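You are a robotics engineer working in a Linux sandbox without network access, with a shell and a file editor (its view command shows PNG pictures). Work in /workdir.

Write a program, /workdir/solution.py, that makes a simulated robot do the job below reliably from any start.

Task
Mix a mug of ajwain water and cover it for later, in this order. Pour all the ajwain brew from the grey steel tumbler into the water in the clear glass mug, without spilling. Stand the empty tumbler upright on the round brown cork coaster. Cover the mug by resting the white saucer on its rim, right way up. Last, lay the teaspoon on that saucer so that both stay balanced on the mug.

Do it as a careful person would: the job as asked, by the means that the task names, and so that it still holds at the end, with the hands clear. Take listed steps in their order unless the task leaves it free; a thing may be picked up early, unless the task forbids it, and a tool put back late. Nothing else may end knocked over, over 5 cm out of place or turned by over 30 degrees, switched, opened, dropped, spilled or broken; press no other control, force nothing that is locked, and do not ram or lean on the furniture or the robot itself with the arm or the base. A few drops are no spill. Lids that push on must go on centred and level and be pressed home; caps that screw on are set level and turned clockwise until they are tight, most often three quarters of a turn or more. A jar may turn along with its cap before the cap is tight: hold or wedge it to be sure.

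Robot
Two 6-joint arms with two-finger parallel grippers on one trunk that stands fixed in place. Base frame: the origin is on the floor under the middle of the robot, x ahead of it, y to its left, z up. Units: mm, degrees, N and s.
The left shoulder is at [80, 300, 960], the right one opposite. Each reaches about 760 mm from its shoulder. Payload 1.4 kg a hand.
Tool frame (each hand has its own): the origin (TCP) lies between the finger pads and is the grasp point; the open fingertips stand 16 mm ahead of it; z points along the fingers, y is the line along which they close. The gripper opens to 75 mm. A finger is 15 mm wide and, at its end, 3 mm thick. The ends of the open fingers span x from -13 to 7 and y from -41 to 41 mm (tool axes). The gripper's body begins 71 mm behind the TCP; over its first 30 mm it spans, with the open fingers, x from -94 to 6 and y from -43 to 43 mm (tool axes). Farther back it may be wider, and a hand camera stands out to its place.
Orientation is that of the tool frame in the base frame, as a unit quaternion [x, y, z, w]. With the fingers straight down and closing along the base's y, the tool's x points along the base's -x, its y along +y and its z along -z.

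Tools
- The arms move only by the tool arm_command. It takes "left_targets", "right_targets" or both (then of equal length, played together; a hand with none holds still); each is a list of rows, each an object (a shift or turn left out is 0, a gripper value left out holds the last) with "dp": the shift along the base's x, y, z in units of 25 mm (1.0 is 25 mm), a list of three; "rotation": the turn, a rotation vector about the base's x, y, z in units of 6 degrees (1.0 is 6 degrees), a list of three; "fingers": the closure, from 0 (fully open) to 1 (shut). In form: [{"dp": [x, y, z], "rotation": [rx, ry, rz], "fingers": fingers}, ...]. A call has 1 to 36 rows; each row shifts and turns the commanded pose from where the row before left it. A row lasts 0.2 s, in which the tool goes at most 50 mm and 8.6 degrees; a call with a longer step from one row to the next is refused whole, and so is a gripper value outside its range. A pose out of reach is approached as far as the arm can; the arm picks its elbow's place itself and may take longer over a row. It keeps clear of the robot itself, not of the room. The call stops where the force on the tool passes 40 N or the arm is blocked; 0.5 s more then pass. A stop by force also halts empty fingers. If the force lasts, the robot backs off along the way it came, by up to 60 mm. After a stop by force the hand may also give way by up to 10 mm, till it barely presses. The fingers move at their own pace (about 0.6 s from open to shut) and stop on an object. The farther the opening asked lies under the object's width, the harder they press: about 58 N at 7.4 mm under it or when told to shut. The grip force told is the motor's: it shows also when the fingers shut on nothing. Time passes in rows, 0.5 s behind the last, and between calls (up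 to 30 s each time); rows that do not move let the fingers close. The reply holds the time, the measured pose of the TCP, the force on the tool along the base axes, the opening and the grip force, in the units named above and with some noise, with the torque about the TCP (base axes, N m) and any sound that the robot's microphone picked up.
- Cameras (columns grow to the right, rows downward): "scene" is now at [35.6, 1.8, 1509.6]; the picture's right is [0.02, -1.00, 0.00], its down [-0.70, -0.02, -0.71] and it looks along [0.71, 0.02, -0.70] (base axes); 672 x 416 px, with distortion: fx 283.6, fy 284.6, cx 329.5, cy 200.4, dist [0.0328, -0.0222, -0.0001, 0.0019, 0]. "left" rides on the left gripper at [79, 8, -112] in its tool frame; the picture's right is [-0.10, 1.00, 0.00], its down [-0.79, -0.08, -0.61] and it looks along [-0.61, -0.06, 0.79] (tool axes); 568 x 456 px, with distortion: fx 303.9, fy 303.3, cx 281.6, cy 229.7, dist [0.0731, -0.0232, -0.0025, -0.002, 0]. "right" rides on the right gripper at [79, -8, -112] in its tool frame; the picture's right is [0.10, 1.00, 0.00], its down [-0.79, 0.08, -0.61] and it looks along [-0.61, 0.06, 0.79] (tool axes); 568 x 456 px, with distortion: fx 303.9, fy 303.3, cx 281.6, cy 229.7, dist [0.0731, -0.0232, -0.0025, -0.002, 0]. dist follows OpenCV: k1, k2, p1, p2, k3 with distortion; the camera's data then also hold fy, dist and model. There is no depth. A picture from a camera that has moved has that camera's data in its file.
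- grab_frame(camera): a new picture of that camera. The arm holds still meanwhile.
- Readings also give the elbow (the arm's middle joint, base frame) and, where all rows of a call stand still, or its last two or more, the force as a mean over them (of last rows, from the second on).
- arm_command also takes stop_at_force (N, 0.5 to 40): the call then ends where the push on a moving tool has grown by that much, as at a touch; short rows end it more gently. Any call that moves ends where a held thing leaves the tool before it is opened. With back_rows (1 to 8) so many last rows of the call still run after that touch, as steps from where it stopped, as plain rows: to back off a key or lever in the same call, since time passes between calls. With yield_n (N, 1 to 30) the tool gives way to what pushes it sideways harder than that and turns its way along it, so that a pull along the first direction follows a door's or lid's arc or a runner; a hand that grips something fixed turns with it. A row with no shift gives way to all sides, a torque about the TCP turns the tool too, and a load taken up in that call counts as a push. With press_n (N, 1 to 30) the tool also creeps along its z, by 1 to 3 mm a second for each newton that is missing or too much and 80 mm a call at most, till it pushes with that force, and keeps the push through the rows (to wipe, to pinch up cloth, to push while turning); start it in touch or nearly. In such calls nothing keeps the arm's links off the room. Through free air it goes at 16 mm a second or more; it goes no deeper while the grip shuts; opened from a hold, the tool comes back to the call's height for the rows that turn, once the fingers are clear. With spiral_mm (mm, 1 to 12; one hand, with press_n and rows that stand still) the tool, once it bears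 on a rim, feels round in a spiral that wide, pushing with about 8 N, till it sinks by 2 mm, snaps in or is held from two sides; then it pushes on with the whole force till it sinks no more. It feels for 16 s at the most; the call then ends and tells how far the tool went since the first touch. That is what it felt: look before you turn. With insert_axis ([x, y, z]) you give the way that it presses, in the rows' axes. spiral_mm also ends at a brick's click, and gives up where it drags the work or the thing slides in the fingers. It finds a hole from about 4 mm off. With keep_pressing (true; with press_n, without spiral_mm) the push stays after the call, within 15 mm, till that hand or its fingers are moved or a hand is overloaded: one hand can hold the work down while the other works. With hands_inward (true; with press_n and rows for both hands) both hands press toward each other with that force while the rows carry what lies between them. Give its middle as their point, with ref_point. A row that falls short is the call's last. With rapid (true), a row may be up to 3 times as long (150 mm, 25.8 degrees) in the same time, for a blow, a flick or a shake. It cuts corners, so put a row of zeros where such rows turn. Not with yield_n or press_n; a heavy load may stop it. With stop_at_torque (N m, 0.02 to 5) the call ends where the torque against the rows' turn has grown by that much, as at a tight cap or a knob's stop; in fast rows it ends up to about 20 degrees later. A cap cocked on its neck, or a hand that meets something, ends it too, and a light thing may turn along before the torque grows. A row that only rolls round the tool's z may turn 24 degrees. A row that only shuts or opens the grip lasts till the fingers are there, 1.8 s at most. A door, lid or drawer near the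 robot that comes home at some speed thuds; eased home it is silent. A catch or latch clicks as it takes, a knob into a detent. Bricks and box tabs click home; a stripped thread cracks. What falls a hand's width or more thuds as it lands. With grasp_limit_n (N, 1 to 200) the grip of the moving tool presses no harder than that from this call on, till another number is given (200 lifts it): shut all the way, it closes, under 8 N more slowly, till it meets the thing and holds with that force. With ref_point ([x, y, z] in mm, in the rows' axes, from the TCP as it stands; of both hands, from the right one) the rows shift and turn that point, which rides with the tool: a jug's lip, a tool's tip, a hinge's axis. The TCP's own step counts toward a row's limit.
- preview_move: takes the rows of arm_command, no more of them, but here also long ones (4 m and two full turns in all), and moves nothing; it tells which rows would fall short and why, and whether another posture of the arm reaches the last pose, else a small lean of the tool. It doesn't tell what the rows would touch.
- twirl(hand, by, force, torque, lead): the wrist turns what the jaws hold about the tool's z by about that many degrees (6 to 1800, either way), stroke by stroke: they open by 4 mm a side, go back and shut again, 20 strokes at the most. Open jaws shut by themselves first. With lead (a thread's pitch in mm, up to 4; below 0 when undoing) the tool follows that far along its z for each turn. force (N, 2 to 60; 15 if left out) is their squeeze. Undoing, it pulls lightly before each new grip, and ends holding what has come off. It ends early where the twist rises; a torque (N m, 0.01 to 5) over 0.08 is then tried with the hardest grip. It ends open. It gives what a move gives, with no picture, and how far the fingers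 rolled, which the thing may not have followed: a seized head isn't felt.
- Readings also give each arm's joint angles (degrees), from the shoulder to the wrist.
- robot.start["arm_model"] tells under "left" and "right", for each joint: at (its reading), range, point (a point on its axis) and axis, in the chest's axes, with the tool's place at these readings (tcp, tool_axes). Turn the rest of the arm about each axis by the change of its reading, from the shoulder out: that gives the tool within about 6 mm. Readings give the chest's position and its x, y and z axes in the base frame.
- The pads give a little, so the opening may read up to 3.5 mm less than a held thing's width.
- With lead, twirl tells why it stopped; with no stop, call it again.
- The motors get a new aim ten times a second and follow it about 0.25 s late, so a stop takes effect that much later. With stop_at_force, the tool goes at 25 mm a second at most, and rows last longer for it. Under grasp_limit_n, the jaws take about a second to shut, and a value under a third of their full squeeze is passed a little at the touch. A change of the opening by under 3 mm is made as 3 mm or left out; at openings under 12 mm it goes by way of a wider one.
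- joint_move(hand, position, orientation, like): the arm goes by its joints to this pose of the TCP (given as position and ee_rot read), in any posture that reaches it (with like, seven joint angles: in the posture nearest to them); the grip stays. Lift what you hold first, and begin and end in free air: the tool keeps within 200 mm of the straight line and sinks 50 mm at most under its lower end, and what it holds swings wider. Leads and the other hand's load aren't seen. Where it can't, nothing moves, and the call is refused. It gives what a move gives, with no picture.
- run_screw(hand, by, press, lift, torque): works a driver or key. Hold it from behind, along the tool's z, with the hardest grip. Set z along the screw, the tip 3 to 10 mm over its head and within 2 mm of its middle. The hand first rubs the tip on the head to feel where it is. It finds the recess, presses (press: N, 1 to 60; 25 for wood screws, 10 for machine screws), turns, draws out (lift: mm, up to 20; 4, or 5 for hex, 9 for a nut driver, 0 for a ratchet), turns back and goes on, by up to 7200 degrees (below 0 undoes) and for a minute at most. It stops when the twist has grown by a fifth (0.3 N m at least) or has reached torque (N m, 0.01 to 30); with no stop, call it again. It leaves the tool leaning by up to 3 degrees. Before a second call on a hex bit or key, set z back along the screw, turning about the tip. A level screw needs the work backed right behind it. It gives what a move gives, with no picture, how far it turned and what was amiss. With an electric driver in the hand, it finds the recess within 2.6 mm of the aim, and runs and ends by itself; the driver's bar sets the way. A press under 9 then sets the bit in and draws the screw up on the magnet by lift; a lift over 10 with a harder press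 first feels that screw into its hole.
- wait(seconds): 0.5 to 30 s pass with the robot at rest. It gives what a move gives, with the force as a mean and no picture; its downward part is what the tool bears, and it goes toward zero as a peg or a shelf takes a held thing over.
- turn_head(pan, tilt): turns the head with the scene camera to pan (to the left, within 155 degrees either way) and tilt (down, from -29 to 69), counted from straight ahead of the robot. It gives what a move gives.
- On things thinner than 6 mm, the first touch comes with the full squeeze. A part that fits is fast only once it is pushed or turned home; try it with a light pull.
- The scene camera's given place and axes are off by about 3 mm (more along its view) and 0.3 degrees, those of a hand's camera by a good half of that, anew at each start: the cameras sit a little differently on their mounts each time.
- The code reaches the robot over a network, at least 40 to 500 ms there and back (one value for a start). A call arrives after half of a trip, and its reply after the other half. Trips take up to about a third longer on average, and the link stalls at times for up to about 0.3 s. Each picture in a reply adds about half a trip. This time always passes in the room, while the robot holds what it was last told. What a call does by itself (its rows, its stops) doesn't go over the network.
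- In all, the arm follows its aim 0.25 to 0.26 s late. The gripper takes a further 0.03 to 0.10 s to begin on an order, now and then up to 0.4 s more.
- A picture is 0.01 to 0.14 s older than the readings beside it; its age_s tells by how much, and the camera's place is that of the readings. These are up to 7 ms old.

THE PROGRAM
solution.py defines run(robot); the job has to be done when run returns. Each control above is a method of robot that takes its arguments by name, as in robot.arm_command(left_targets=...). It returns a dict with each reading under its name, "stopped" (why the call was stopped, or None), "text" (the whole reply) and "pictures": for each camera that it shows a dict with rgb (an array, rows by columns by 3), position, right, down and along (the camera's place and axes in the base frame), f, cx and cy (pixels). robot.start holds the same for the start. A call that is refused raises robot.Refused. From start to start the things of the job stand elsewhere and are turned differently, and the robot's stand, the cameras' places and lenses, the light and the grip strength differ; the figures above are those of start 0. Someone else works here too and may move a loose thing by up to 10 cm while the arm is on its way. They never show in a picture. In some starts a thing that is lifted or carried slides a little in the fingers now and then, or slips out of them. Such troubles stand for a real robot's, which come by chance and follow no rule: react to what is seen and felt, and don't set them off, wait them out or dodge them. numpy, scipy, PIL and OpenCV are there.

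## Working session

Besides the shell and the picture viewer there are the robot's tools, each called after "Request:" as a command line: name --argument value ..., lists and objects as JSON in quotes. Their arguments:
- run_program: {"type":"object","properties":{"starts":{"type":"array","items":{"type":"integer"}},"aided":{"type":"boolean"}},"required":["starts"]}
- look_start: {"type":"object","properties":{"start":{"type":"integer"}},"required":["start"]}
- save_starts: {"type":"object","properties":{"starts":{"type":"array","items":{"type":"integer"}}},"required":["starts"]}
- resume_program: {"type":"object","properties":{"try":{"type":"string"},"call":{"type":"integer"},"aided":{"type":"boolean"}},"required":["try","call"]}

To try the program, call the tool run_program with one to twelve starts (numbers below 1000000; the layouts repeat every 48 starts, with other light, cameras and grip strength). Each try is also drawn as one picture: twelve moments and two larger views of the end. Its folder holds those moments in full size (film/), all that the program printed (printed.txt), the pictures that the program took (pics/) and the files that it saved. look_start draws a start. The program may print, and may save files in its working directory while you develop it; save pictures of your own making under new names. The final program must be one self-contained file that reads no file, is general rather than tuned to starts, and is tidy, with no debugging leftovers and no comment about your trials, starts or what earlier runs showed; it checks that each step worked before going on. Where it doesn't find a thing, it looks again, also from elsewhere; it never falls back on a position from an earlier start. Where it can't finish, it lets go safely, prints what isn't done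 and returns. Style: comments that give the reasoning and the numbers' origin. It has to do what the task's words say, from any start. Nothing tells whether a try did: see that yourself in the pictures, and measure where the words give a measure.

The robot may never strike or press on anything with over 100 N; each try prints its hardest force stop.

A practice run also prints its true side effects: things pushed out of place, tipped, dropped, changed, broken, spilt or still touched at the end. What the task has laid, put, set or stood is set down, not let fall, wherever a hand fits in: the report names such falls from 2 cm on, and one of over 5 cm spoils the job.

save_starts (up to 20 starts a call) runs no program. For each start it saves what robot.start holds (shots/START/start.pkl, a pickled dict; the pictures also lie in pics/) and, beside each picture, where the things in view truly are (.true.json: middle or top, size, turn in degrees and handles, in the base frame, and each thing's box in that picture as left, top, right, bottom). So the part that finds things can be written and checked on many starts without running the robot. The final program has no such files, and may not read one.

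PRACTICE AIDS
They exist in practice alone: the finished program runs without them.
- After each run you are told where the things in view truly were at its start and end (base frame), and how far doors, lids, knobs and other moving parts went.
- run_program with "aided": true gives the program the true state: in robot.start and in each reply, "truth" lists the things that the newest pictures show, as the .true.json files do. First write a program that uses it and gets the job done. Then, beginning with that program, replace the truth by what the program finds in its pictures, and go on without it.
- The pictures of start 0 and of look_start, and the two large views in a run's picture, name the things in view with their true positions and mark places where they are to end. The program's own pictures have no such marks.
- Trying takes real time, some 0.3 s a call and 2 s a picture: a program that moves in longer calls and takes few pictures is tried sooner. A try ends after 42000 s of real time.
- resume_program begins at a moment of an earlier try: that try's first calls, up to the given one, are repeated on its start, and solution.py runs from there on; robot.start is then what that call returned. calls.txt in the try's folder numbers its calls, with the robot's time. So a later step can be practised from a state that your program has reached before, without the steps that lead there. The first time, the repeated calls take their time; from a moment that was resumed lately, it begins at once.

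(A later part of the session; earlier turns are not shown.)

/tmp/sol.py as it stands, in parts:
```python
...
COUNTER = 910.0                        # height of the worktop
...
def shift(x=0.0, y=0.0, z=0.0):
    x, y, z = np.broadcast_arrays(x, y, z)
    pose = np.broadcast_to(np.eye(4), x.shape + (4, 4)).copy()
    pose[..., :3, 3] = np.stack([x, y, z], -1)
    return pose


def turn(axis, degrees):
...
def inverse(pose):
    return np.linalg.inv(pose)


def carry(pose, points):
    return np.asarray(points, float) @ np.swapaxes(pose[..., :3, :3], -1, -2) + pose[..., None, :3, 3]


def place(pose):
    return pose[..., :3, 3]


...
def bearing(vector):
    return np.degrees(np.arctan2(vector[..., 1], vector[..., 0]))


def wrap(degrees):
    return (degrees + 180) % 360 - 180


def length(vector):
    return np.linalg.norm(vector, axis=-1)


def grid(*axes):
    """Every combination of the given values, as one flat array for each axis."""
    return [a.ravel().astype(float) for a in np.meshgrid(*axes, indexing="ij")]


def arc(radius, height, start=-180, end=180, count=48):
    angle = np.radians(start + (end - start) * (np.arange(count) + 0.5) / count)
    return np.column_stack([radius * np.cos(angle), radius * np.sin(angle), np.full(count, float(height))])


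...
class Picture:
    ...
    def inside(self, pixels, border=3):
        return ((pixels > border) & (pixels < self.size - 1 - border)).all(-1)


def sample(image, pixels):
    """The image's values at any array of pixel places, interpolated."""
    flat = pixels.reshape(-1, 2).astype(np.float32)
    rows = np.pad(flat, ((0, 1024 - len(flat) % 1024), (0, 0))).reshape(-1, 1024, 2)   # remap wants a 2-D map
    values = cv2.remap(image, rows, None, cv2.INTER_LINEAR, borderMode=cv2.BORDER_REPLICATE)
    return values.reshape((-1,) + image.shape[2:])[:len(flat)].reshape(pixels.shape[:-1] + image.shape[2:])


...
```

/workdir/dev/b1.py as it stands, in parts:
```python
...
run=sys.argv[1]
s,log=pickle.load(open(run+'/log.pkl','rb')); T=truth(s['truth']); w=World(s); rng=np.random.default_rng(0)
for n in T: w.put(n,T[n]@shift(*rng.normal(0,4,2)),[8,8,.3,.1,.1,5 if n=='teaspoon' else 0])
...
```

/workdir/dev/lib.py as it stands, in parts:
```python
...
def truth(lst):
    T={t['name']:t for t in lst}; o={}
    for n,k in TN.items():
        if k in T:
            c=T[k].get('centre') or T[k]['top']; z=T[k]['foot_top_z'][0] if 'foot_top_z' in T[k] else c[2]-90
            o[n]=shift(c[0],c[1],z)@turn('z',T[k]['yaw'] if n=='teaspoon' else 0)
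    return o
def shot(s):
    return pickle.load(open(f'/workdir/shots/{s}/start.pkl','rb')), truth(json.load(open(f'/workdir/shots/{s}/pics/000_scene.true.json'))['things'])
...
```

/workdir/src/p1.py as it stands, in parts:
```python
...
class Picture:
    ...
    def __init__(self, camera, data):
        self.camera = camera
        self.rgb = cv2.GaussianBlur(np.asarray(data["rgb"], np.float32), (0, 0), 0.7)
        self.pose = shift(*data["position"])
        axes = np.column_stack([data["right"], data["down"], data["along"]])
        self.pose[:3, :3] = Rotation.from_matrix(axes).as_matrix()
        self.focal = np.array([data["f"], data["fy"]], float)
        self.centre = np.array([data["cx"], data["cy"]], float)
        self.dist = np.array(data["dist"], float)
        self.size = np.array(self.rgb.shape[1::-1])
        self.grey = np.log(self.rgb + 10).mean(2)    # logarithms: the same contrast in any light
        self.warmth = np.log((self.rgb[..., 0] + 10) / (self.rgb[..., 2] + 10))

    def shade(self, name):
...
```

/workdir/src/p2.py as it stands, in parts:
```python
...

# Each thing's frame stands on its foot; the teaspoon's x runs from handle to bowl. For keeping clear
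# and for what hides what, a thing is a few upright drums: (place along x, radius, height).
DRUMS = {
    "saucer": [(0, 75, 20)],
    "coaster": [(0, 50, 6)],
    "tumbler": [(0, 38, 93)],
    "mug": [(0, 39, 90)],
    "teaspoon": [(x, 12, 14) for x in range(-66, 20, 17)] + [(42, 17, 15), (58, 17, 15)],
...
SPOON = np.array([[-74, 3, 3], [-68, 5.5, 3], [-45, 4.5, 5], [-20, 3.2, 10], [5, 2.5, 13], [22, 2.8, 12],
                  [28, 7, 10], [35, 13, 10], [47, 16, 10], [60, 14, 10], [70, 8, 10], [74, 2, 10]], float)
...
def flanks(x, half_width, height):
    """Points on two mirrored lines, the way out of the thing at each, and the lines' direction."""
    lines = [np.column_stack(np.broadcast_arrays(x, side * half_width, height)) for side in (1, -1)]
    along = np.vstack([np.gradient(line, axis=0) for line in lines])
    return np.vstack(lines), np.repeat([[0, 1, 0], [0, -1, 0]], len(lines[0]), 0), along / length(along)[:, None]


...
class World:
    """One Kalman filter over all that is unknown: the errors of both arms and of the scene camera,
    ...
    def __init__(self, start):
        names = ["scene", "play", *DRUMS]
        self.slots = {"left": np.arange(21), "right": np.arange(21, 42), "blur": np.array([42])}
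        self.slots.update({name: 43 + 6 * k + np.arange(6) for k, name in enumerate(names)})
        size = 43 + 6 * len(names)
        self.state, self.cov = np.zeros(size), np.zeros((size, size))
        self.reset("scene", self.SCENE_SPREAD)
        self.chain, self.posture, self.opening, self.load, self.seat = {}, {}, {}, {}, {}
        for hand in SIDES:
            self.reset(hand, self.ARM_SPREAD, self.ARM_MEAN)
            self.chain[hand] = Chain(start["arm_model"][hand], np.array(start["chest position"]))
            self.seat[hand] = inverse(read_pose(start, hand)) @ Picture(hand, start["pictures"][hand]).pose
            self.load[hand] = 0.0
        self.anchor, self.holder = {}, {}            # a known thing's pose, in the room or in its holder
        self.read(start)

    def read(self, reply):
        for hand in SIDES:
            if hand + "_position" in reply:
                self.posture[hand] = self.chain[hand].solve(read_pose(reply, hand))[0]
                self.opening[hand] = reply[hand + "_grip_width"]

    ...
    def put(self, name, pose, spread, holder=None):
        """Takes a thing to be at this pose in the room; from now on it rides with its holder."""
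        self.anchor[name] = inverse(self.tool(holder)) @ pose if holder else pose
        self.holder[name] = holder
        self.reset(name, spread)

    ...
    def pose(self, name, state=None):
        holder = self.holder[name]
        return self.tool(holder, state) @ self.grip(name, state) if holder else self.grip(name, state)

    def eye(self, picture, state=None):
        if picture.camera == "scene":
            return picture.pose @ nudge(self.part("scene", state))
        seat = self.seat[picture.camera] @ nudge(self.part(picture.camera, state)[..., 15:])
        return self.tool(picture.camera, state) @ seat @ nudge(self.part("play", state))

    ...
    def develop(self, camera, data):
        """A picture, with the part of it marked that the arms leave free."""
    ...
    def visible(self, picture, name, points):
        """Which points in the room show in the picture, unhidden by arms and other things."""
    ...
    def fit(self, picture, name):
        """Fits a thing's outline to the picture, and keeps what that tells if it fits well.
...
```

View /workdir/dev/t.png

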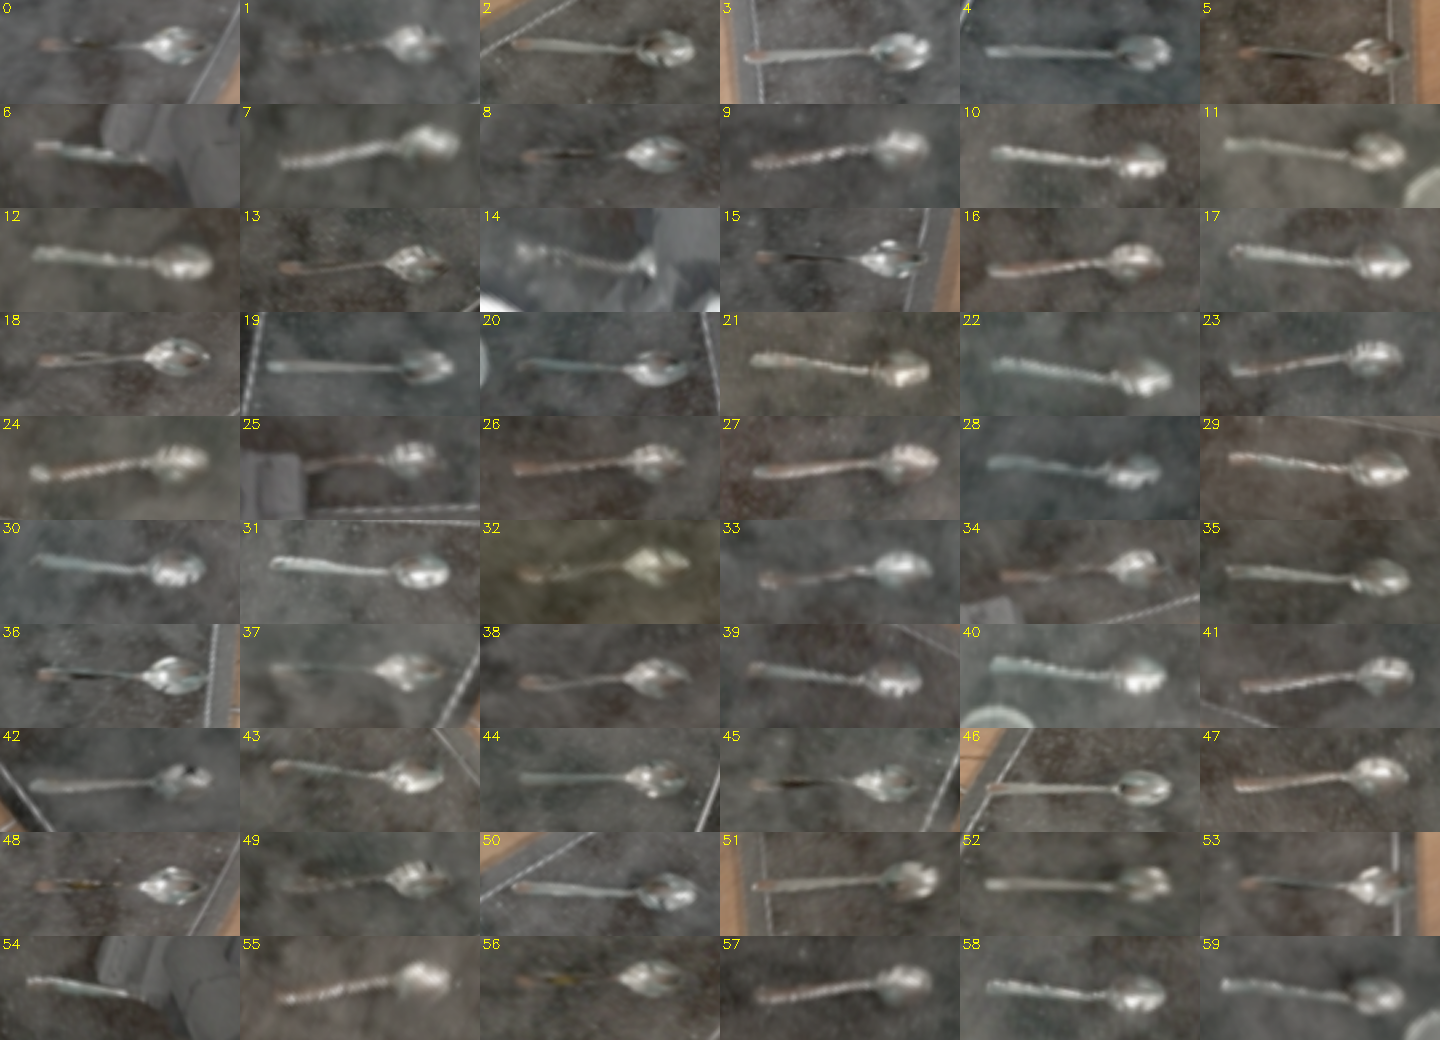

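```bash
cd /workdir; cat >> src/p2.py <<'E'

    def match(self, picture, name, poses, probes):
        """How well a thing would explain the picture at each of many poses, from -1 to 1."""
        seen = (inverse(self.eye(picture)) @ poses).astype(np.float32)
        usable = picture.free.copy()
        for other in self.anchor:                    # what shows another thing says nothing of this one
            if other != name:
                rims = [arc(r, z, count=24) + [x, 0, 0] for x, r, top in DRUMS[other] for z in (0, top)]
                corners = carry(inverse(self.eye(picture)) @ self.pose(other), np.vstack(rims))
                if corners[:, 2].min() > 5:
                    cv2.fillConvexPoly(usable, cv2.convexHull(picture.pixels(corners).astype(np.int32)), 0)
        image = np.dstack([picture.grey, picture.warmth, usable])
        score = 0
        for weight, channel, full, inner, *outers in probes:
            pixels = picture.pixels(np.stack([carry(seen, points) for points in (inner, *outers)]))
            values = sample(image, pixels)
            usable = (values[..., 2] * picture.inside(pixels)).min(0)
            contrast = (values[0, ..., channel] - values[1:, ..., channel]) / full
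            score += weight * (np.clip(contrast.min(0), -1, 1) * usable).mean(-1)
        return score
E
cat > dev/b3.py <<'E'
from lib import *
def wall(radius, low, high, count=5):
    return np.array([[0, side*radius, z] for side in (1,-1) for z in np.linspace(low, high, count)],float)
def line(y): 
    x=np.linspace(-68,15,14); return np.column_stack([x,0*x+y,np.interp(x,SPOON[:,0],SPOON[:,2])])
def oval(a,b,c=10): return arc(1,8,count=c)*[a,b,1]+[50,0,0]
P={'saucer':[(.6,0,1.,arc(69,18,count=20),arc(82,19,count=20)),(.4,0,1.,arc(30,6,count=10),arc(88,19,count=10))],
'coaster':[(.5,1,.35,arc(44,6,count=20),arc(57,4,count=20)),(.3,0,.8,arc(44,6,count=20),arc(57,4,count=20)),(.2,1,.35,arc(20,6,count=8),arc(62,4,count=8))],
'tumbler':[(.3,0,.7,arc(35.5,91,-90,90,12),arc(25,91,-90,90,12)),(.2,0,.5,arc(35.5,91,-90,90,12),arc(46,91,-90,90,12)),
   (.5,0,.5,arc(36,93,90,270,12),arc(27,93,90,270,12),arc(45,93,90,270,12))],
'mug':[(.4,0,.5,arc(34,4,100,260,12),arc(45,0,100,260,12)),(.3,0,.4,wall(35,12,75),wall(45,12,75)),(.2,0,.4,arc(18,25,count=10),arc(70,25,count=10)),
   (.1,0,.15,arc(37,90,-80,80,10),arc(47,90,-80,80,10))],
}
bowl=[(1,0,.8,arc(7,8,count=12),arc(33,5,count=12),-arc(33,-5,count=12))]
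spoon=[(.5,0,.8,oval(13,8),oval(32,24)),(.5,0,.3,line(0),line(9),line(-9))]
dark=[(.5,0,-.3,line(0),line(9),line(-9))]
x,y=grid(np.arange(260,900,4),np.arange(-560,560,4)); k=np.hypot(x-60,abs(y)-300)<860; x,y=x[k],y[k]
for s in range(60):
    d,T=shot(s); w=World(d); pic=w.develop('scene',d['pictures']['scene']); o=f'{s:2d}'; t0=time.time()
    e=place(pic.pose); poses=shift(x,y,COUNTER)@turn('z',np.degrees(np.arctan2(y-e[1],x-e[0])))
    for n in DRUMS:
        if n=='teaspoon':
            b=w.match(pic,n,poses,bowl); top=np.argsort(-b)[:300]
            ps=(poses[top,None]@turn('z',np.arange(0,360,4.))@shift(-50)).reshape(-1,4,4)
            a=w.match(pic,n,ps,spoon); dk=w.match(pic,n,ps,dark); sc=a+np.maximum(dk,0)*2*0
            near=np.maximum(length(place(ps)-place(T[n])),abs(wrap(bearing(ps[:,:3,0])-bearing(T[n][:3,0])))*1.5)
        else:
            ps=poses; sc=w.match(pic,n,ps,P[n]); near=length(place(ps)-place(T[n]))
        i=np.argmax(np.where(near<20,sc,-9)); j=np.argmax(np.where(near>45,sc,-9)); 
        w.put(n,ps[j],[4,4,.3,.1,.1,4*(n=='teaspoon')]); st=w.state.copy(),w.cov.copy(); w.last=[0]; w.fit(pic,n); qf=w.last[0]; w.state,w.cov=st
        w.put(n,ps[i],[4,4,.3,.1,.1,4*(n=='teaspoon')]); w.last=[0]; w.fit(pic,n)
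        o+=' |%s %.2f/%.2f %.2f/%.2f'%(n[:1],sc[i],w.last[0],sc[j],qf)+('@%3d,%4d'%tuple(place(ps[j])[:2]) if n in('mug','teaspoon') else '')+('!!' if sc[j]>sc[i]-.05 else '')
    print(o)
print(time.time()-t0)
E
python dev/b3.py
```

```text
 0 |s 1.00/1.00 0.55/0.17 |c 0.81/1.00 0.34/0.24 |t 0.84/0.97 0.39/0.42 |m 0.90/0.95 0.61/0.60@800,-528 |t 0.41/0.79 0.73/0.85@868, 362!!
 1 |s 1.00/1.00 0.55/0.18 |c 0.86/1.00 0.31/0.22 |t 0.73/0.92 0.37/0.40 |m 0.94/0.95 0.60/0.45@700, 372 |t 0.51/0.78 0.50/0.64@381, -17!!
 2 |s 1.00/1.00 0.56/0.17 |c 0.86/1.00 0.30/0.29 |t 0.83/0.97 0.36/0.42 |m 0.83/0.89 0.66/0.65@884,-356 |t 0.95/1.00 0.80/0.78@858, 398
 3 |s 1.00/1.00 0.56/0.15 |c 0.88/1.00 0.35/0.26 |t 0.80/1.00 0.37/0.46 |m 0.84/0.91 0.58/0.56@804,-536 |t 0.95/0.97 0.76/0.74@881, 473
 4 |s 1.00/1.00 0.57/0.21 |c 0.86/1.00 0.34/0.24 |t 0.66/0.92 0.33/0.50 |m 0.89/0.91 0.62/0.44@804,-532 |t 0.95/1.00 0.73/0.83@877, 481
 5 |s 1.00/1.00 0.54/0.18 |c 0.73/1.00 0.33/0.18 |t 0.69/1.00 0.37/0.43 |m 0.87/0.90 0.70/0.62@880,-356 |t 0.51/0.72 0.76/0.78@863, 394!!
 6 |s 1.00/1.00 0.47/0.11 |c 0.65/0.76 0.32/0.21 |t 0.45/0.65 0.33/0.46 |m 0.82/0.85 0.62/0.40@696, 268 |t 0.11/0.44 0.50/0.54@666, 301!!
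 7 |s 1.00/1.00 0.56/0.17 |c 0.79/1.00 0.30/0.10 |t 0.75/0.94 0.35/0.44 |m 0.85/0.94 0.59/0.33@648, 312 |t 0.95/0.85 0.72/0.74@883, 369
 8 |s 1.00/1.00 0.52/0.18 |c 0.79/0.75 0.35/0.24 |t 0.46/0.67 0.34/0.40 |m 0.91/0.87 0.66/0.46@884,-444 |t 0.58/0.75 0.76/0.74@865, 298!!
 9 |s 1.00/1.00 0.57/0.22 |c 0.82/1.00 0.33/0.32 |t 0.78/0.94 0.35/0.42 |m 0.80/0.90 0.59/0.41@700, 468 |t 0.95/0.90 0.70/0.81@915, 342
10 |s 1.00/1.00 0.54/0.17 |c 0.94/1.00 0.35/0.24 |t 0.84/0.92 0.39/0.42 |m 0.83/0.89 0.62/0.44@892,-440 |t 1.00/0.86 0.74/0.72@866, 294
11 |s 1.00/1.00 0.57/0.21 |c 0.71/1.00 0.33/0.32 |t 0.62/0.79 0.33/0.42 |m 0.85/0.78 0.58/0.41@688, 464 |t 0.93/1.00 0.71/0.78@904, 347
12 |s 1.00/1.00 0.55/0.18 |c 0.76/1.00 0.35/0.22 |t 0.70/0.86 0.35/0.43 |m 0.87/0.89 0.66/0.57@800,-540 |t 0.98/0.92 0.77/0.86@875, 469
13 |s 1.00/1.00 0.54/0.15 |c 0.86/0.78 0.34/0.22 |t 0.48/0.78 0.39/0.49 |m 0.87/0.85 0.63/0.38@884,-444 |t 0.66/0.81 0.74/0.75@857, 294!!
14 |s 1.00/1.00 0.55/0.22 |c 0.76/1.00 0.34/0.24 |t 0.74/0.93 0.32/0.54 |m 0.80/0.87 0.58/0.44@688, 364 |t 0.14/0.42 0.69/0.88@906, 238!!
15 |s 1.00/1.00 0.43/0.29 |c 0.59/0.64 0.33/0.17 |t 0.33/0.64 0.36/0.42!! |m 0.96/0.89 0.60/0.40@700, 472 |t 0.36/0.67 0.61/0.61@757,-608!!
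16 |s 1.00/1.00 0.55/0.25 |c 0.82/0.79 0.36/0.21 |t 0.58/0.74 0.40/0.43 |m 0.77/0.89 0.64/0.45@872,-540 |t 0.92/0.82 0.78/0.72@872, 365
17 |s 1.00/1.00 0.55/0.17 |c 0.80/1.00 0.34/0.24 |t 0.63/0.97 0.36/0.40 |m 0.82/0.82 0.63/0.56@800,-532 |t 0.96/0.90 0.76/0.49@398,-109
18 |s 1.00/1.00 0.56/0.18 |c 0.90/0.85 0.31/0.06 |t 0.70/0.86 0.37/0.40 |m 0.90/0.98 0.65/0.57@804,-532 |t 0.80/0.97 0.75/0.75@871, 301
19 |s 1.00/1.00 0.54/0.25 |c 0.84/1.00 0.32/0.18 |t 0.39/0.64 0.35/0.42!! |m 0.79/0.84 0.58/0.40@700, 472 |t 0.96/0.97 0.72/0.89@914, 346
20 |s 0.58/1.00 0.50/0.22 |c 0.92/1.00 0.32/0.26 |t 0.58/0.85 0.36/0.62 |m 0.88/0.82 0.59/0.43@700, 368 |t 0.85/0.92 0.51/0.64@899, 210
21 |s 1.00/1.00 0.57/0.19 |c 0.76/1.00 0.34/0.08 |t 0.79/0.93 0.35/0.44 |m 0.81/0.73 0.66/0.60@884,-248 |t 0.95/0.96 0.68/0.76@862, 506
22 |s 1.00/1.00 0.56/0.17 |c 0.86/0.81 0.34/0.31 |t 0.54/0.76 0.35/0.58 |m 0.84/0.87 0.64/0.57@864,-536 |t 0.94/0.92 0.66/0.79@562,-106
23 |s 1.00/1.00 0.53/0.18 |c 0.88/1.00 0.33/0.19 |t 0.65/0.90 0.39/0.44 |m 0.88/0.85 0.61/0.41@696, 360 |t 0.96/0.96 0.74/0.76@913, 230
24 |s 1.00/1.00 0.55/0.18 |c 0.73/1.00 0.30/0.31 |t 0.42/0.92 0.22/0.44 |m 0.88/0.93 0.59/0.50@868,-484 |t 0.95/0.89 0.73/0.71@540,  45
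25 |s 1.00/1.00 0.58/0.28 |c 0.72/1.00 0.31/0.24 |t 0.80/1.00 0.33/0.56 |m 0.86/0.99 0.64/0.41@692, 260 |t 0.68/0.93 0.61/0.88@911, 138
26 |s 1.00/1.00 0.57/0.19 |c 0.76/1.00 0.33/0.25 |t 0.68/0.90 0.37/0.60 |m 0.91/0.89 0.62/0.55@800,-536 |t 0.90/0.90 0.76/0.75@880, 354
27 |s 1.00/1.00 0.50/0.11 |c 0.77/0.75 0.34/0.24 |t 0.49/0.74 0.37/0.51 |m 0.87/0.88 0.63/0.60@808,-536 |t 0.96/0.97 0.73/0.75@877, 302
28 |s 0.96/1.00 0.58/0.19 |c 0.80/1.00 0.32/0.28 |t 0.63/0.72 0.36/0.43 |m 0.83/0.80 0.60/0.38@704, 476 |t 0.93/0.90 0.62/0.75@494,  30
29 |s 1.00/1.00 0.54/0.18 |c 0.80/1.00 0.34/0.22 |t 0.74/0.92 0.41/0.40 |m 0.83/0.89 0.62/0.56@800,-532 |t 0.94/1.00 0.71/0.78@871, 358
30 |s 1.00/1.00 0.49/0.24 |c 0.81/1.00 0.33/0.26 |t 0.70/0.93 0.37/0.40 |m 0.67/0.80 0.60/0.52@872,-388 |t 0.97/0.97 0.66/0.79@884, 533
31 |s 1.00/1.00 0.57/0.18 |c 0.86/1.00 0.33/0.40 |t 0.78/0.97 0.36/0.40 |m 0.85/0.96 0.64/0.55@824, 132 |t 0.96/0.93 0.75/0.68@867, 254
32 |s 1.00/1.00 0.56/0.19 |c 0.73/1.00 0.34/0.33 |t 0.70/0.94 0.35/0.44 |m 0.85/0.89 0.59/0.41@692, 416 |t 0.86/0.89 0.73/0.85@913, 311
33 |s 1.00/1.00 0.53/0.18 |c 0.82/1.00 0.30/0.18 |t 0.74/0.93 0.35/0.40 |m 0.91/0.89 0.64/0.61@876, 364 |t 0.86/0.85 0.74/0.83@878, 486
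34 |s 1.00/1.00 0.56/0.22 |c 0.77/1.00 0.33/0.19 |t 0.77/0.90 0.37/0.43 |m 0.81/0.77 0.60/0.39@696, 468 |t 0.68/0.83 0.79/0.81@914, 350!!
35 |s 1.00/1.00 0.56/0.19 |c 0.74/1.00 0.32/0.25 |t 0.80/0.93 0.35/0.40 |m 0.90/0.95 0.60/0.57@868, 352 |t 0.97/0.97 0.67/0.72@861, 394
36 |s 1.00/1.00 0.53/0.19 |c 0.89/1.00 0.35/0.21 |t 0.62/0.89 0.36/0.39 |m 0.91/0.85 0.61/0.35@892,-448 |t 0.63/0.85 0.73/0.79@871, 374!!
37 |s 1.00/1.00 0.57/0.35 |c 0.71/0.90 0.36/0.29 |t 0.54/0.96 0.36/0.40 |m 0.84/0.85 0.62/0.56@816,-532 |t 0.65/0.92 0.78/0.76@897, 485!!
38 |s 1.00/1.00 0.56/0.19 |c 0.81/1.00 0.34/0.25 |t 0.86/0.96 0.40/0.44 |m 0.86/0.91 0.63/0.44@796,-532 |t 0.72/0.82 0.70/0.72@861, 290!!
39 |s 1.00/1.00 0.55/0.18 |c 0.88/1.00 0.35/0.25 |t 0.58/0.92 0.35/0.67 |m 0.87/0.78 0.63/0.56@804,-532 |t 0.97/0.94 0.76/0.90@883, 477
40 |s 1.00/1.00 0.51/0.24 |c 0.77/0.99 0.32/0.19 |t 0.69/0.86 0.36/0.40 |m 0.77/0.73 0.57/0.38@696, 468 |t 0.98/0.94 0.67/0.64@511, -41
41 |s 1.00/1.00 0.56/0.24 |c 0.83/1.00 0.33/0.25 |t 0.78/0.89 0.39/0.49 |m 0.93/0.96 0.56/0.39@832, 184 |t 0.95/0.89 0.78/0.79@863, 241
42 |s 1.00/1.00 0.58/0.17 |c 0.80/1.00 0.32/0.25 |t 0.59/0.96 0.35/0.49 |m 0.80/0.89 0.63/0.54@792,-480 |t 0.79/0.86 0.73/0.79@858, 350
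43 |s 1.00/1.00 0.55/0.15 |c 0.91/1.00 0.34/0.24 |t 0.68/0.92 0.36/0.47 |m 0.71/0.85 0.59/0.39@636, 420 |t 0.85/0.86 0.72/0.74@853, 298
44 |s 0.64/0.98 0.55/0.17 |c 0.84/1.00 0.32/0.32 |t 0.64/0.89 0.36/0.46 |m 0.94/0.95 0.60/0.41@700, 428 |t 0.87/0.89 0.61/0.81@782,-511
45 |s 1.00/1.00 0.57/0.19 |c 0.80/1.00 0.33/0.21 |t 0.86/0.96 0.34/0.43 |m 0.92/0.96 0.59/0.48@872,-400 |t 0.44/0.75 0.69/0.75@916, 441!!
46 |s 1.00/1.00 0.58/0.19 |c 0.79/1.00 0.35/0.42 |t 0.82/0.99 0.34/0.44 |m 0.84/0.88 0.61/0.52@884,-528 |t 0.94/0.99 0.72/0.78@879, 286
47 |s 1.00/1.00 0.59/0.21 |c 0.85/1.00 0.33/0.10 |t 0.71/1.00 0.38/0.43 |m 0.91/0.88 0.63/0.41@800,-536 |t 1.00/0.82 0.78/0.75@875, 354
48 |s 1.00/1.00 0.54/0.21 |c 0.87/1.00 0.35/0.28 |t 0.82/0.94 0.37/0.46 |m 0.89/0.96 0.65/0.46@800,-536 |t 0.48/0.69 0.73/0.78@858, 290!!
49 |s 1.00/1.00 0.54/0.17 |c 0.88/1.00 0.32/0.28 |t 0.76/0.88 0.36/0.47 |m 0.96/0.94 0.61/0.48@696, 364 |t 0.69/0.86 0.70/0.90@914, 242!!
50 |s 1.00/1.00 0.57/0.22 |c 0.85/1.00 0.31/1.00 |t 0.65/0.93 0.35/0.43 |m 0.80/0.82 0.67/0.46@892,-352 |t 0.94/1.00 0.78/0.75@878, 402
51 |s 1.00/1.00 0.55/0.17 |c 0.78/1.00 0.35/0.21 |t 0.63/0.92 0.34/0.42 |m 0.93/0.93 0.61/0.60@804,-532 |t 0.95/0.93 0.71/0.78@879, 465
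52 |s 1.00/1.00 0.57/0.24 |c 0.74/1.00 0.35/0.22 |t 0.71/0.99 0.36/0.42 |m 0.94/0.94 0.59/0.60@796,-528 |t 0.95/0.94 0.69/0.74@861, 298
53 |s 1.00/1.00 0.55/0.18 |c 0.77/1.00 0.32/0.24 |t 0.61/0.96 0.35/0.43 |m 0.84/0.77 0.66/0.43@876,-352 |t 0.45/0.75 0.72/0.74@859, 394!!
54 |s 1.00/1.00 0.48/0.17 |c 0.71/0.78 0.30/0.10 |t 0.54/0.74 0.33/0.39 |m 0.80/0.82 0.62/0.39@696, 268 |t 0.11/0.36 0.50/0.74@904, 118!!
55 |s 1.00/1.00 0.55/0.18 |c 0.74/1.00 0.33/0.44 |t 0.75/0.96 0.34/0.40 |m 0.90/0.96 0.61/0.37@644, 312 |t 0.95/0.86 0.65/0.82@868, 207
56 |s 1.00/1.00 0.52/0.19 |c 0.77/0.75 0.36/0.24 |t 0.41/0.71 0.38/0.49!! |m 0.88/0.84 0.66/0.54@808,-528 |t 0.53/0.78 0.68/0.53@882, 322!!
57 |s 1.00/1.00 0.56/0.19 |c 0.79/1.00 0.33/0.22 |t 0.78/0.93 0.37/0.40 |m 0.83/0.91 0.59/0.40@696, 468 |t 0.99/0.86 0.73/0.60@504,-104
58 |s 1.00/1.00 0.54/0.17 |c 0.89/1.00 0.34/0.24 |t 0.79/0.92 0.38/0.58 |m 0.87/0.85 0.61/0.57@812,-536 |t 0.97/0.93 0.80/0.81@887, 366
59 |s 1.00/1.00 0.56/0.18 |c 0.80/1.00 0.33/0.22 |t 0.65/0.85 0.36/0.43 |m 0.88/0.84 0.59/0.39@688, 472 |t 0.96/1.00 0.79/0.83@902, 355
2.2553091049194336
```

```bash
cd /workdir; python - <<'E'
s=open('src/p1.py').read()
s=s.replace('''        self.grey = np.log(self.rgb + 10).mean(2)    # logarithms: the same contrast in any light
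        self.warmth = np.log((self.rgb[..., 0] + 10) / (self.rgb[..., 2] + 10))
''','''        log = np.log(self.rgb + 10)                  # logarithms: the same contrast in any light
        self.grey = log.mean(2)
        self.warmth = log[..., 0] - log[..., 2]
        slope = np.hypot(*np.gradient(log, axis=(0, 1))).max(2)
        self.edginess = cv2.GaussianBlur(slope, (0, 0), 0.8)
''')
open('src/p1.py','w').write(s)
s=open('src/p2.py').read()
s=s.replace("np.dstack([picture.grey, picture.warmth, usable])","np.dstack([picture.grey, picture.warmth, picture.edginess, usable])").replace("values[..., 2] * picture","values[..., 3] * picture")
open('src/p2.py','w').write(s)
E
cat > dev/b4.py <<'E'
from lib import *
def handle(extra): 
    x=np.linspace(-68,18,12); return flanks(x,np.interp(x,SPOON[:,0],SPOON[:,1])*.8+extra,np.interp(x,SPOON[:,0],SPOON[:,2]))[0]
def oval(a,b,c=12): return arc(1,8,count=c)*[a,b,1]+[50,0,0]
bowl=[(1,0,.8,arc(7,8,count=12),arc(30,5,count=12),-arc(30,-5,count=12))]
spoon=[(.35,0,.8,oval(13,8),oval(32,24)),(.15,2,.08,oval(20,13),oval(36,28)),(.5,2,.05,handle(0),handle(11))]
x,y=grid(np.arange(260,900,4),np.arange(-560,560,4)); k=np.hypot(x-60,abs(y)-300)<680; x,y=x[k],y[k]
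def test(w,pic,T):
    n='teaspoon'
    e=place(pic.pose); poses=shift(x,y,COUNTER)@turn('z',np.degrees(np.arctan2(y-e[1],x-e[0])))
    b=w.match(pic,n,poses,bowl); top=np.argsort(-b)[:300]
    ps=(poses[top,None]@turn('z',np.arange(0,360,4.))@shift(-50)).reshape(-1,4,4)
    sc=w.match(pic,n,ps,spoon)
    near=np.maximum(length(place(ps)-place(T[n])),abs(wrap(bearing(ps[:,:3,0])-bearing(T[n][:3,0])))*1.5)
    i=np.argmax(np.where(near<20,sc,-9)); j=np.argmax(np.where(near>40,sc,-9)); 
    return ' %.2f(%2d) %.2f@%3d,%4d d%3d'%(sc[i],near[i],sc[j],*place(ps[j])[:2],near[j])+('!!' if sc[j]>sc[i]-.05 else '  ')
o=''
for s in range(60):
    d,T=shot(s); w=World(d); pic=w.develop('scene',d['pictures']['scene'])
    for n in ['saucer','coaster','tumbler','mug']: w.put(n,T[n],[4,4,.3,.1,.1,0]); w.fit(pic,n)
    o+=f'{s:2d}'+test(w,pic,T)+('\n' if s%4==3 else ' | ')
print(o)
for run in glob.glob('runs/007*'):
    s,log=pickle.load(open(run+'/log.pkl','rb')); T=truth(s['truth']); w=World(s)
    for n in T: w.put(n,T[n],[3,3,.3,.1,.1,0])
    for h,st,r in log:
        w.read(st); pic=w.develop(h,r['pictures'][h])
        for n in ['saucer','coaster','tumbler','mug']: w.fit(pic,n)
        if h!='scene' and w.visible(pic,'teaspoon',carry(T['teaspoon'],handle(0)*[1.5,1,1]+[40,0,0])).mean()>.9:
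            v=place(w.eye(pic))-place(T['teaspoon']); print(run[-7:],h,'dist %d elev %d'%(length(v),np.degrees(np.arcsin(v[2]/length(v)))),test(w,pic,T))
E
python dev/b4.py
```

```text
 0 0.91(11) 0.60@383,-255 d 67   |  1 0.78( 7) 0.75@719, 506 d637!! |  2 0.92(11) 0.61@453,-216 d220   |  3 0.95( 7) 0.64@442,-150 d132  
 4 0.93( 8) 0.64@432, -37 d257   |  5 0.84(10) 0.57@331,  57 d188   |  6 0.48(532) 0.70@711, 402 d728!! |  7 0.90(12) 0.75@677, 284 d662  
 8 0.93( 9) 0.69@350,-143 d226   |  9 0.97( 6) 0.77@733, 438 d594   | 10 0.96( 9) 0.70@445,-164 d207   | 11 0.96( 8) 0.67@379, -65 d207  
12 0.95( 4) 0.70@390, -37 d258   | 13 0.84( 7) 0.61@338, -48 d192   | 14 0.27(148) 0.76@711, 503 d849!! | 15 0.80( 5) 0.78@729, 438 d672!!
16 0.98( 7) 0.73@681, 286 d481   | 17 0.95( 6) 0.72@399,-101 d252   | 18 0.92( 5) 0.63@426,-179 d167   | 19 0.96( 9) 0.68@445, -19 d261  
20 0.95( 6) 0.77@721, 505 d675   | 21 0.95( 4) 0.72@467, 110 d257   | 22 0.94( 4) 0.76@716, 556 d687   | 23 0.96(10) 0.66@467, -91 d258  
24 0.97( 5) 0.72@542,  47 d266   | 25 0.72(12) 0.78@725, 233 d533!! | 26 0.96( 6) 0.61@346, -80 d144   | 27 0.93( 4) 0.77@669, 557 d666  
28 0.95( 5) 0.71@729, 435 d479   | 29 0.95( 7) 0.67@375,-217 d256   | 30 0.97( 6) 0.58@406,-153 d233   | 31 0.97( 6) 0.75@673, 284 d508  
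32 0.94( 9) 0.75@729, 384 d649   | 33 0.90( 5) 0.66@485,-142 d 55   | 34 0.80(10) 0.75@733, 439 d689   | 35 0.95( 2) 0.74@434,-114 d261  
36 0.84(13) 0.64@320, -89 d252   | 37 0.83(12) 0.68@326, -46 d218   | 38 0.90( 5) 0.68@430,-171 d191   | 39 0.96( 5) 0.69@392,-139 d256  
40 0.97( 6) 0.71@733, 438 d534   | 41 0.96( 7) 0.68@275, 433 d587   | 42 0.85( 0) 0.69@294, -12 d109   | 43 0.95(10) 0.75@665, 549 d768  
44 0.91( 7) 0.75@716, 555 d634   | 45 0.87( 7) 0.70@729, 536 d662   | 46 0.92( 9) 0.78@681, 286 d562   | 47 0.97(10) 0.66@472, -98 d191  
48 0.88( 8) 0.59@328,-176 d243   | 49 0.80(12) 0.80@729, 334 d489!! | 50 0.88(11) 0.60@455,-211 d225   | 51 0.93(11) 0.63@483,-234 d187  
52 0.92( 8) 0.61@420, -33 d257   | 53 0.87(12) 0.61@316, -84 d200   | 54 0.38(533) 0.74@733, 237 d591!! | 55 0.94(14) 0.75@681, 286 d665  
56 0.77(12) 0.60@358,-122 d249   | 57 0.98( 9) 0.81@729, 437 d592   | 58 0.96( 7) 0.74@418, -61 d256   | 59 0.95( 6) 0.65@725, 435 d455  

start13 left dist 478 elev 26  0.86(10) 0.63@713,-433 d458  
start13 left dist 528 elev 27  0.76(13) 0.55@367, -20 d254  
start13 left dist 432 elev 42  0.88( 7) 0.60@309,-315 d253  
start13 left dist 475 elev 33  0.72(10) 0.74@350, -84 d132!!
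start13 right dist 315 elev 55  0.85( 5) 0.62@383,   5 d219  
start13 right dist 349 elev 55  0.95( 4) 0.64@348, -13 d249  
start13 right dist 334 elev 63  0.87( 7) 0.58@412, -81 d260  
start13 right dist 347 elev 35  0.74( 3) 0.57@421, -99 d252  
_start4 left dist 447 elev 28  0.82(11) 0.62@459, -24 d 54  
_start4 left dist 430 elev 39  0.84(13) 0.68@454, -25 d 52  
_start4 left dist 361 elev 36  0.85( 8) 0.62@459, -18 d 61  
_start4 left dist 392 elev 41  0.87(10) 0.63@520,-106 d231  
_start4 left dist 463 elev 33  0.83( 6) 0.61@458, -20 d 53  
_start4 left dist 503 elev 30  0.84( 9) 0.60@328,  34 d186  
_start4 right dist 450 elev 32  0.94( 2) 0.61@523, -91 d247  
_start4 right dist 464 elev 23  0.88( 9) 0.78@645, 452 d537  
_start4 right dist 284 elev 33  0.76( 6) 0.77@644, 449 d534!!
_start0 left dist 598 elev 20  0.45( 9) 0.65@349,-177 d208!!
_start0 left dist 537 elev 29  0.64( 8) 0.62@323,-321 d120!!
_start0 left dist 670 elev 22  0.53(14) 0.63@352,-176 d201!!
```

```bash
cd /workdir; sed -i 's/^spoon=.*/spoon=[(.4,0,.7,oval(11,7),oval(34,24),oval(-34,-24)),(.15,2,.08,oval(20,13),oval(36,28),oval(-36,-28)),(.45,2,.05,handle(0),handle(11),handle(11)*[1,-1,1])]/' dev/b4.py; python dev/b4.py
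```

```text
 0 0.90( 8) 0.54@382,-259 d 68   |  1 0.74( 7) 0.61@434, -88 d 83   |  2 0.87( 5) 0.55@412,-241 d230   |  3 0.93( 7) 0.54@493,-183 d241  
 4 0.90( 8) 0.54@419, -36 d262   |  5 0.81(10) 0.51@388,-149 d 55   |  6 0.20(532) 0.42@715, 402 d730!! |  7 0.88(11) 0.61@277, 389 d780  
 8 0.92( 9) 0.64@350,-139 d225   |  9 0.94( 5) 0.59@478, -64 d101   | 10 0.96( 5) 0.65@419, -57 d254   | 11 0.93( 8) 0.50@523,  65 d 67  
12 0.94( 4) 0.67@390, -37 d258   | 13 0.82( 7) 0.52@387,  -2 d226   | 14 0.16(148) 0.51@716, 504 d851!! | 15 0.77( 5) 0.47@359,-153 d268  
16 0.96( 7) 0.56@278, 385 d497   | 17 0.96( 6) 0.67@399,-105 d258   | 18 0.92(13) 0.61@426,-179 d167   | 19 0.92( 9) 0.57@506, -78 d119  
20 0.95( 6) 0.56@378,-130 d246   | 21 0.95(10) 0.66@467, 110 d257   | 22 0.90( 9) 0.61@558,-115 d256   | 23 0.91( 8) 0.59@463, -96 d251  
24 0.97( 5) 0.60@547,  53 d255   | 25 0.74( 7) 0.56@473,-160 d130   | 26 0.95( 6) 0.54@346, -80 d144   | 27 0.92( 9) 0.53@472, -80 d 44  
28 0.93( 5) 0.57@493,  19 d259   | 29 0.96( 7) 0.58@372,-233 d253   | 30 0.95( 5) 0.54@406,-153 d233   | 31 0.98( 6) 0.65@375,-129 d259  
32 0.90( 8) 0.65@456,-129 d262   | 33 0.80( 9) 0.57@492,-138 d 78   | 34 0.76( 4) 0.59@398, -93 d263   | 35 0.89( 7) 0.69@434,-114 d261  
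36 0.79(13) 0.59@382, -53 d109   | 37 0.79(12) 0.60@326, -46 d218   | 38 0.90( 5) 0.63@430,-171 d191   | 39 0.94( 5) 0.62@392,-143 d257  
40 0.96( 6) 0.55@508,-149 d264   | 41 0.96( 7) 0.60@275, 433 d587   | 42 0.77( 0) 0.51@394,  10 d261   | 43 0.91(10) 0.54@664, 552 d771  
44 0.89( 7) 0.54@382, -17 d237   | 45 0.87( 7) 0.55@383, -33 d266   | 46 0.91(13) 0.57@277, 393 d597   | 47 0.92(10) 0.59@474, -96 d186  
48 0.88(12) 0.54@362,-162 d184   | 49 0.75(11) 0.67@434, -88 d 84   | 50 0.83(11) 0.56@461,-186 d167   | 51 0.92(11) 0.57@489,-240 d181  
52 0.90( 8) 0.53@419, -32 d262   | 53 0.81( 7) 0.48@294,-122 d265   | 54 0.09(533) 0.44@733, 237 d591!! | 55 0.93(14) 0.62@589,-287 d261  
56 0.70( 7) 0.57@406,-197 d 64   | 57 0.94( 9) 0.59@500,-110 d249   | 58 0.94( 7) 0.67@419, -57 d255   | 59 0.91( 6) 0.55@456,  74 d260  

start13 left dist 478 elev 26  0.78(10) 0.60@369, -17 d259  
start13 left dist 528 elev 27  0.69(15) 0.53@362, -18 d265  
start13 left dist 432 elev 42  0.86( 7) 0.52@350, -14 d256  
start13 left dist 475 elev 33  0.56(11) 0.66@347, -85 d138!!
start13 right dist 315 elev 55  0.77(12) 0.49@384,   5 d224  
start13 right dist 349 elev 55  0.92( 4) 0.55@375, -93 d 74  
start13 right dist 334 elev 63  0.82( 5) 0.53@369, -90 d 90  
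start13 right dist 347 elev 35  0.60( 7) 0.47@414, -87 d265  
_start4 left dist 447 elev 28  0.66(15) 0.48@459, -24 d 54  
_start4 left dist 430 elev 39  0.74(10) 0.52@535, -79 d260  
_start4 left dist 361 elev 36  0.73( 8) 0.53@459, -20 d 54  
_start4 left dist 392 elev 41  0.80( 6) 0.52@520,-106 d231  
_start4 left dist 463 elev 33  0.70( 7) 0.53@458, -20 d 53  
_start4 left dist 503 elev 30  0.69(13) 0.46@470, -21 d 67  
_start4 right dist 450 elev 32  0.90( 8) 0.53@511, -17 d148  
_start4 right dist 464 elev 23  0.78( 9) 0.50@642, 511 d590  
_start4 right dist 284 elev 33  0.61( 6) 0.51@425, -37 d243  
_start0 left dist 598 elev 20  0.29(19) 0.53@349,-177 d208!!
_start0 left dist 537 elev 29  0.36( 4) 0.48@323,-321 d120!!
_start0 left dist 670 elev 22  0.27(14) 0.53@345,-173 d207!!
```

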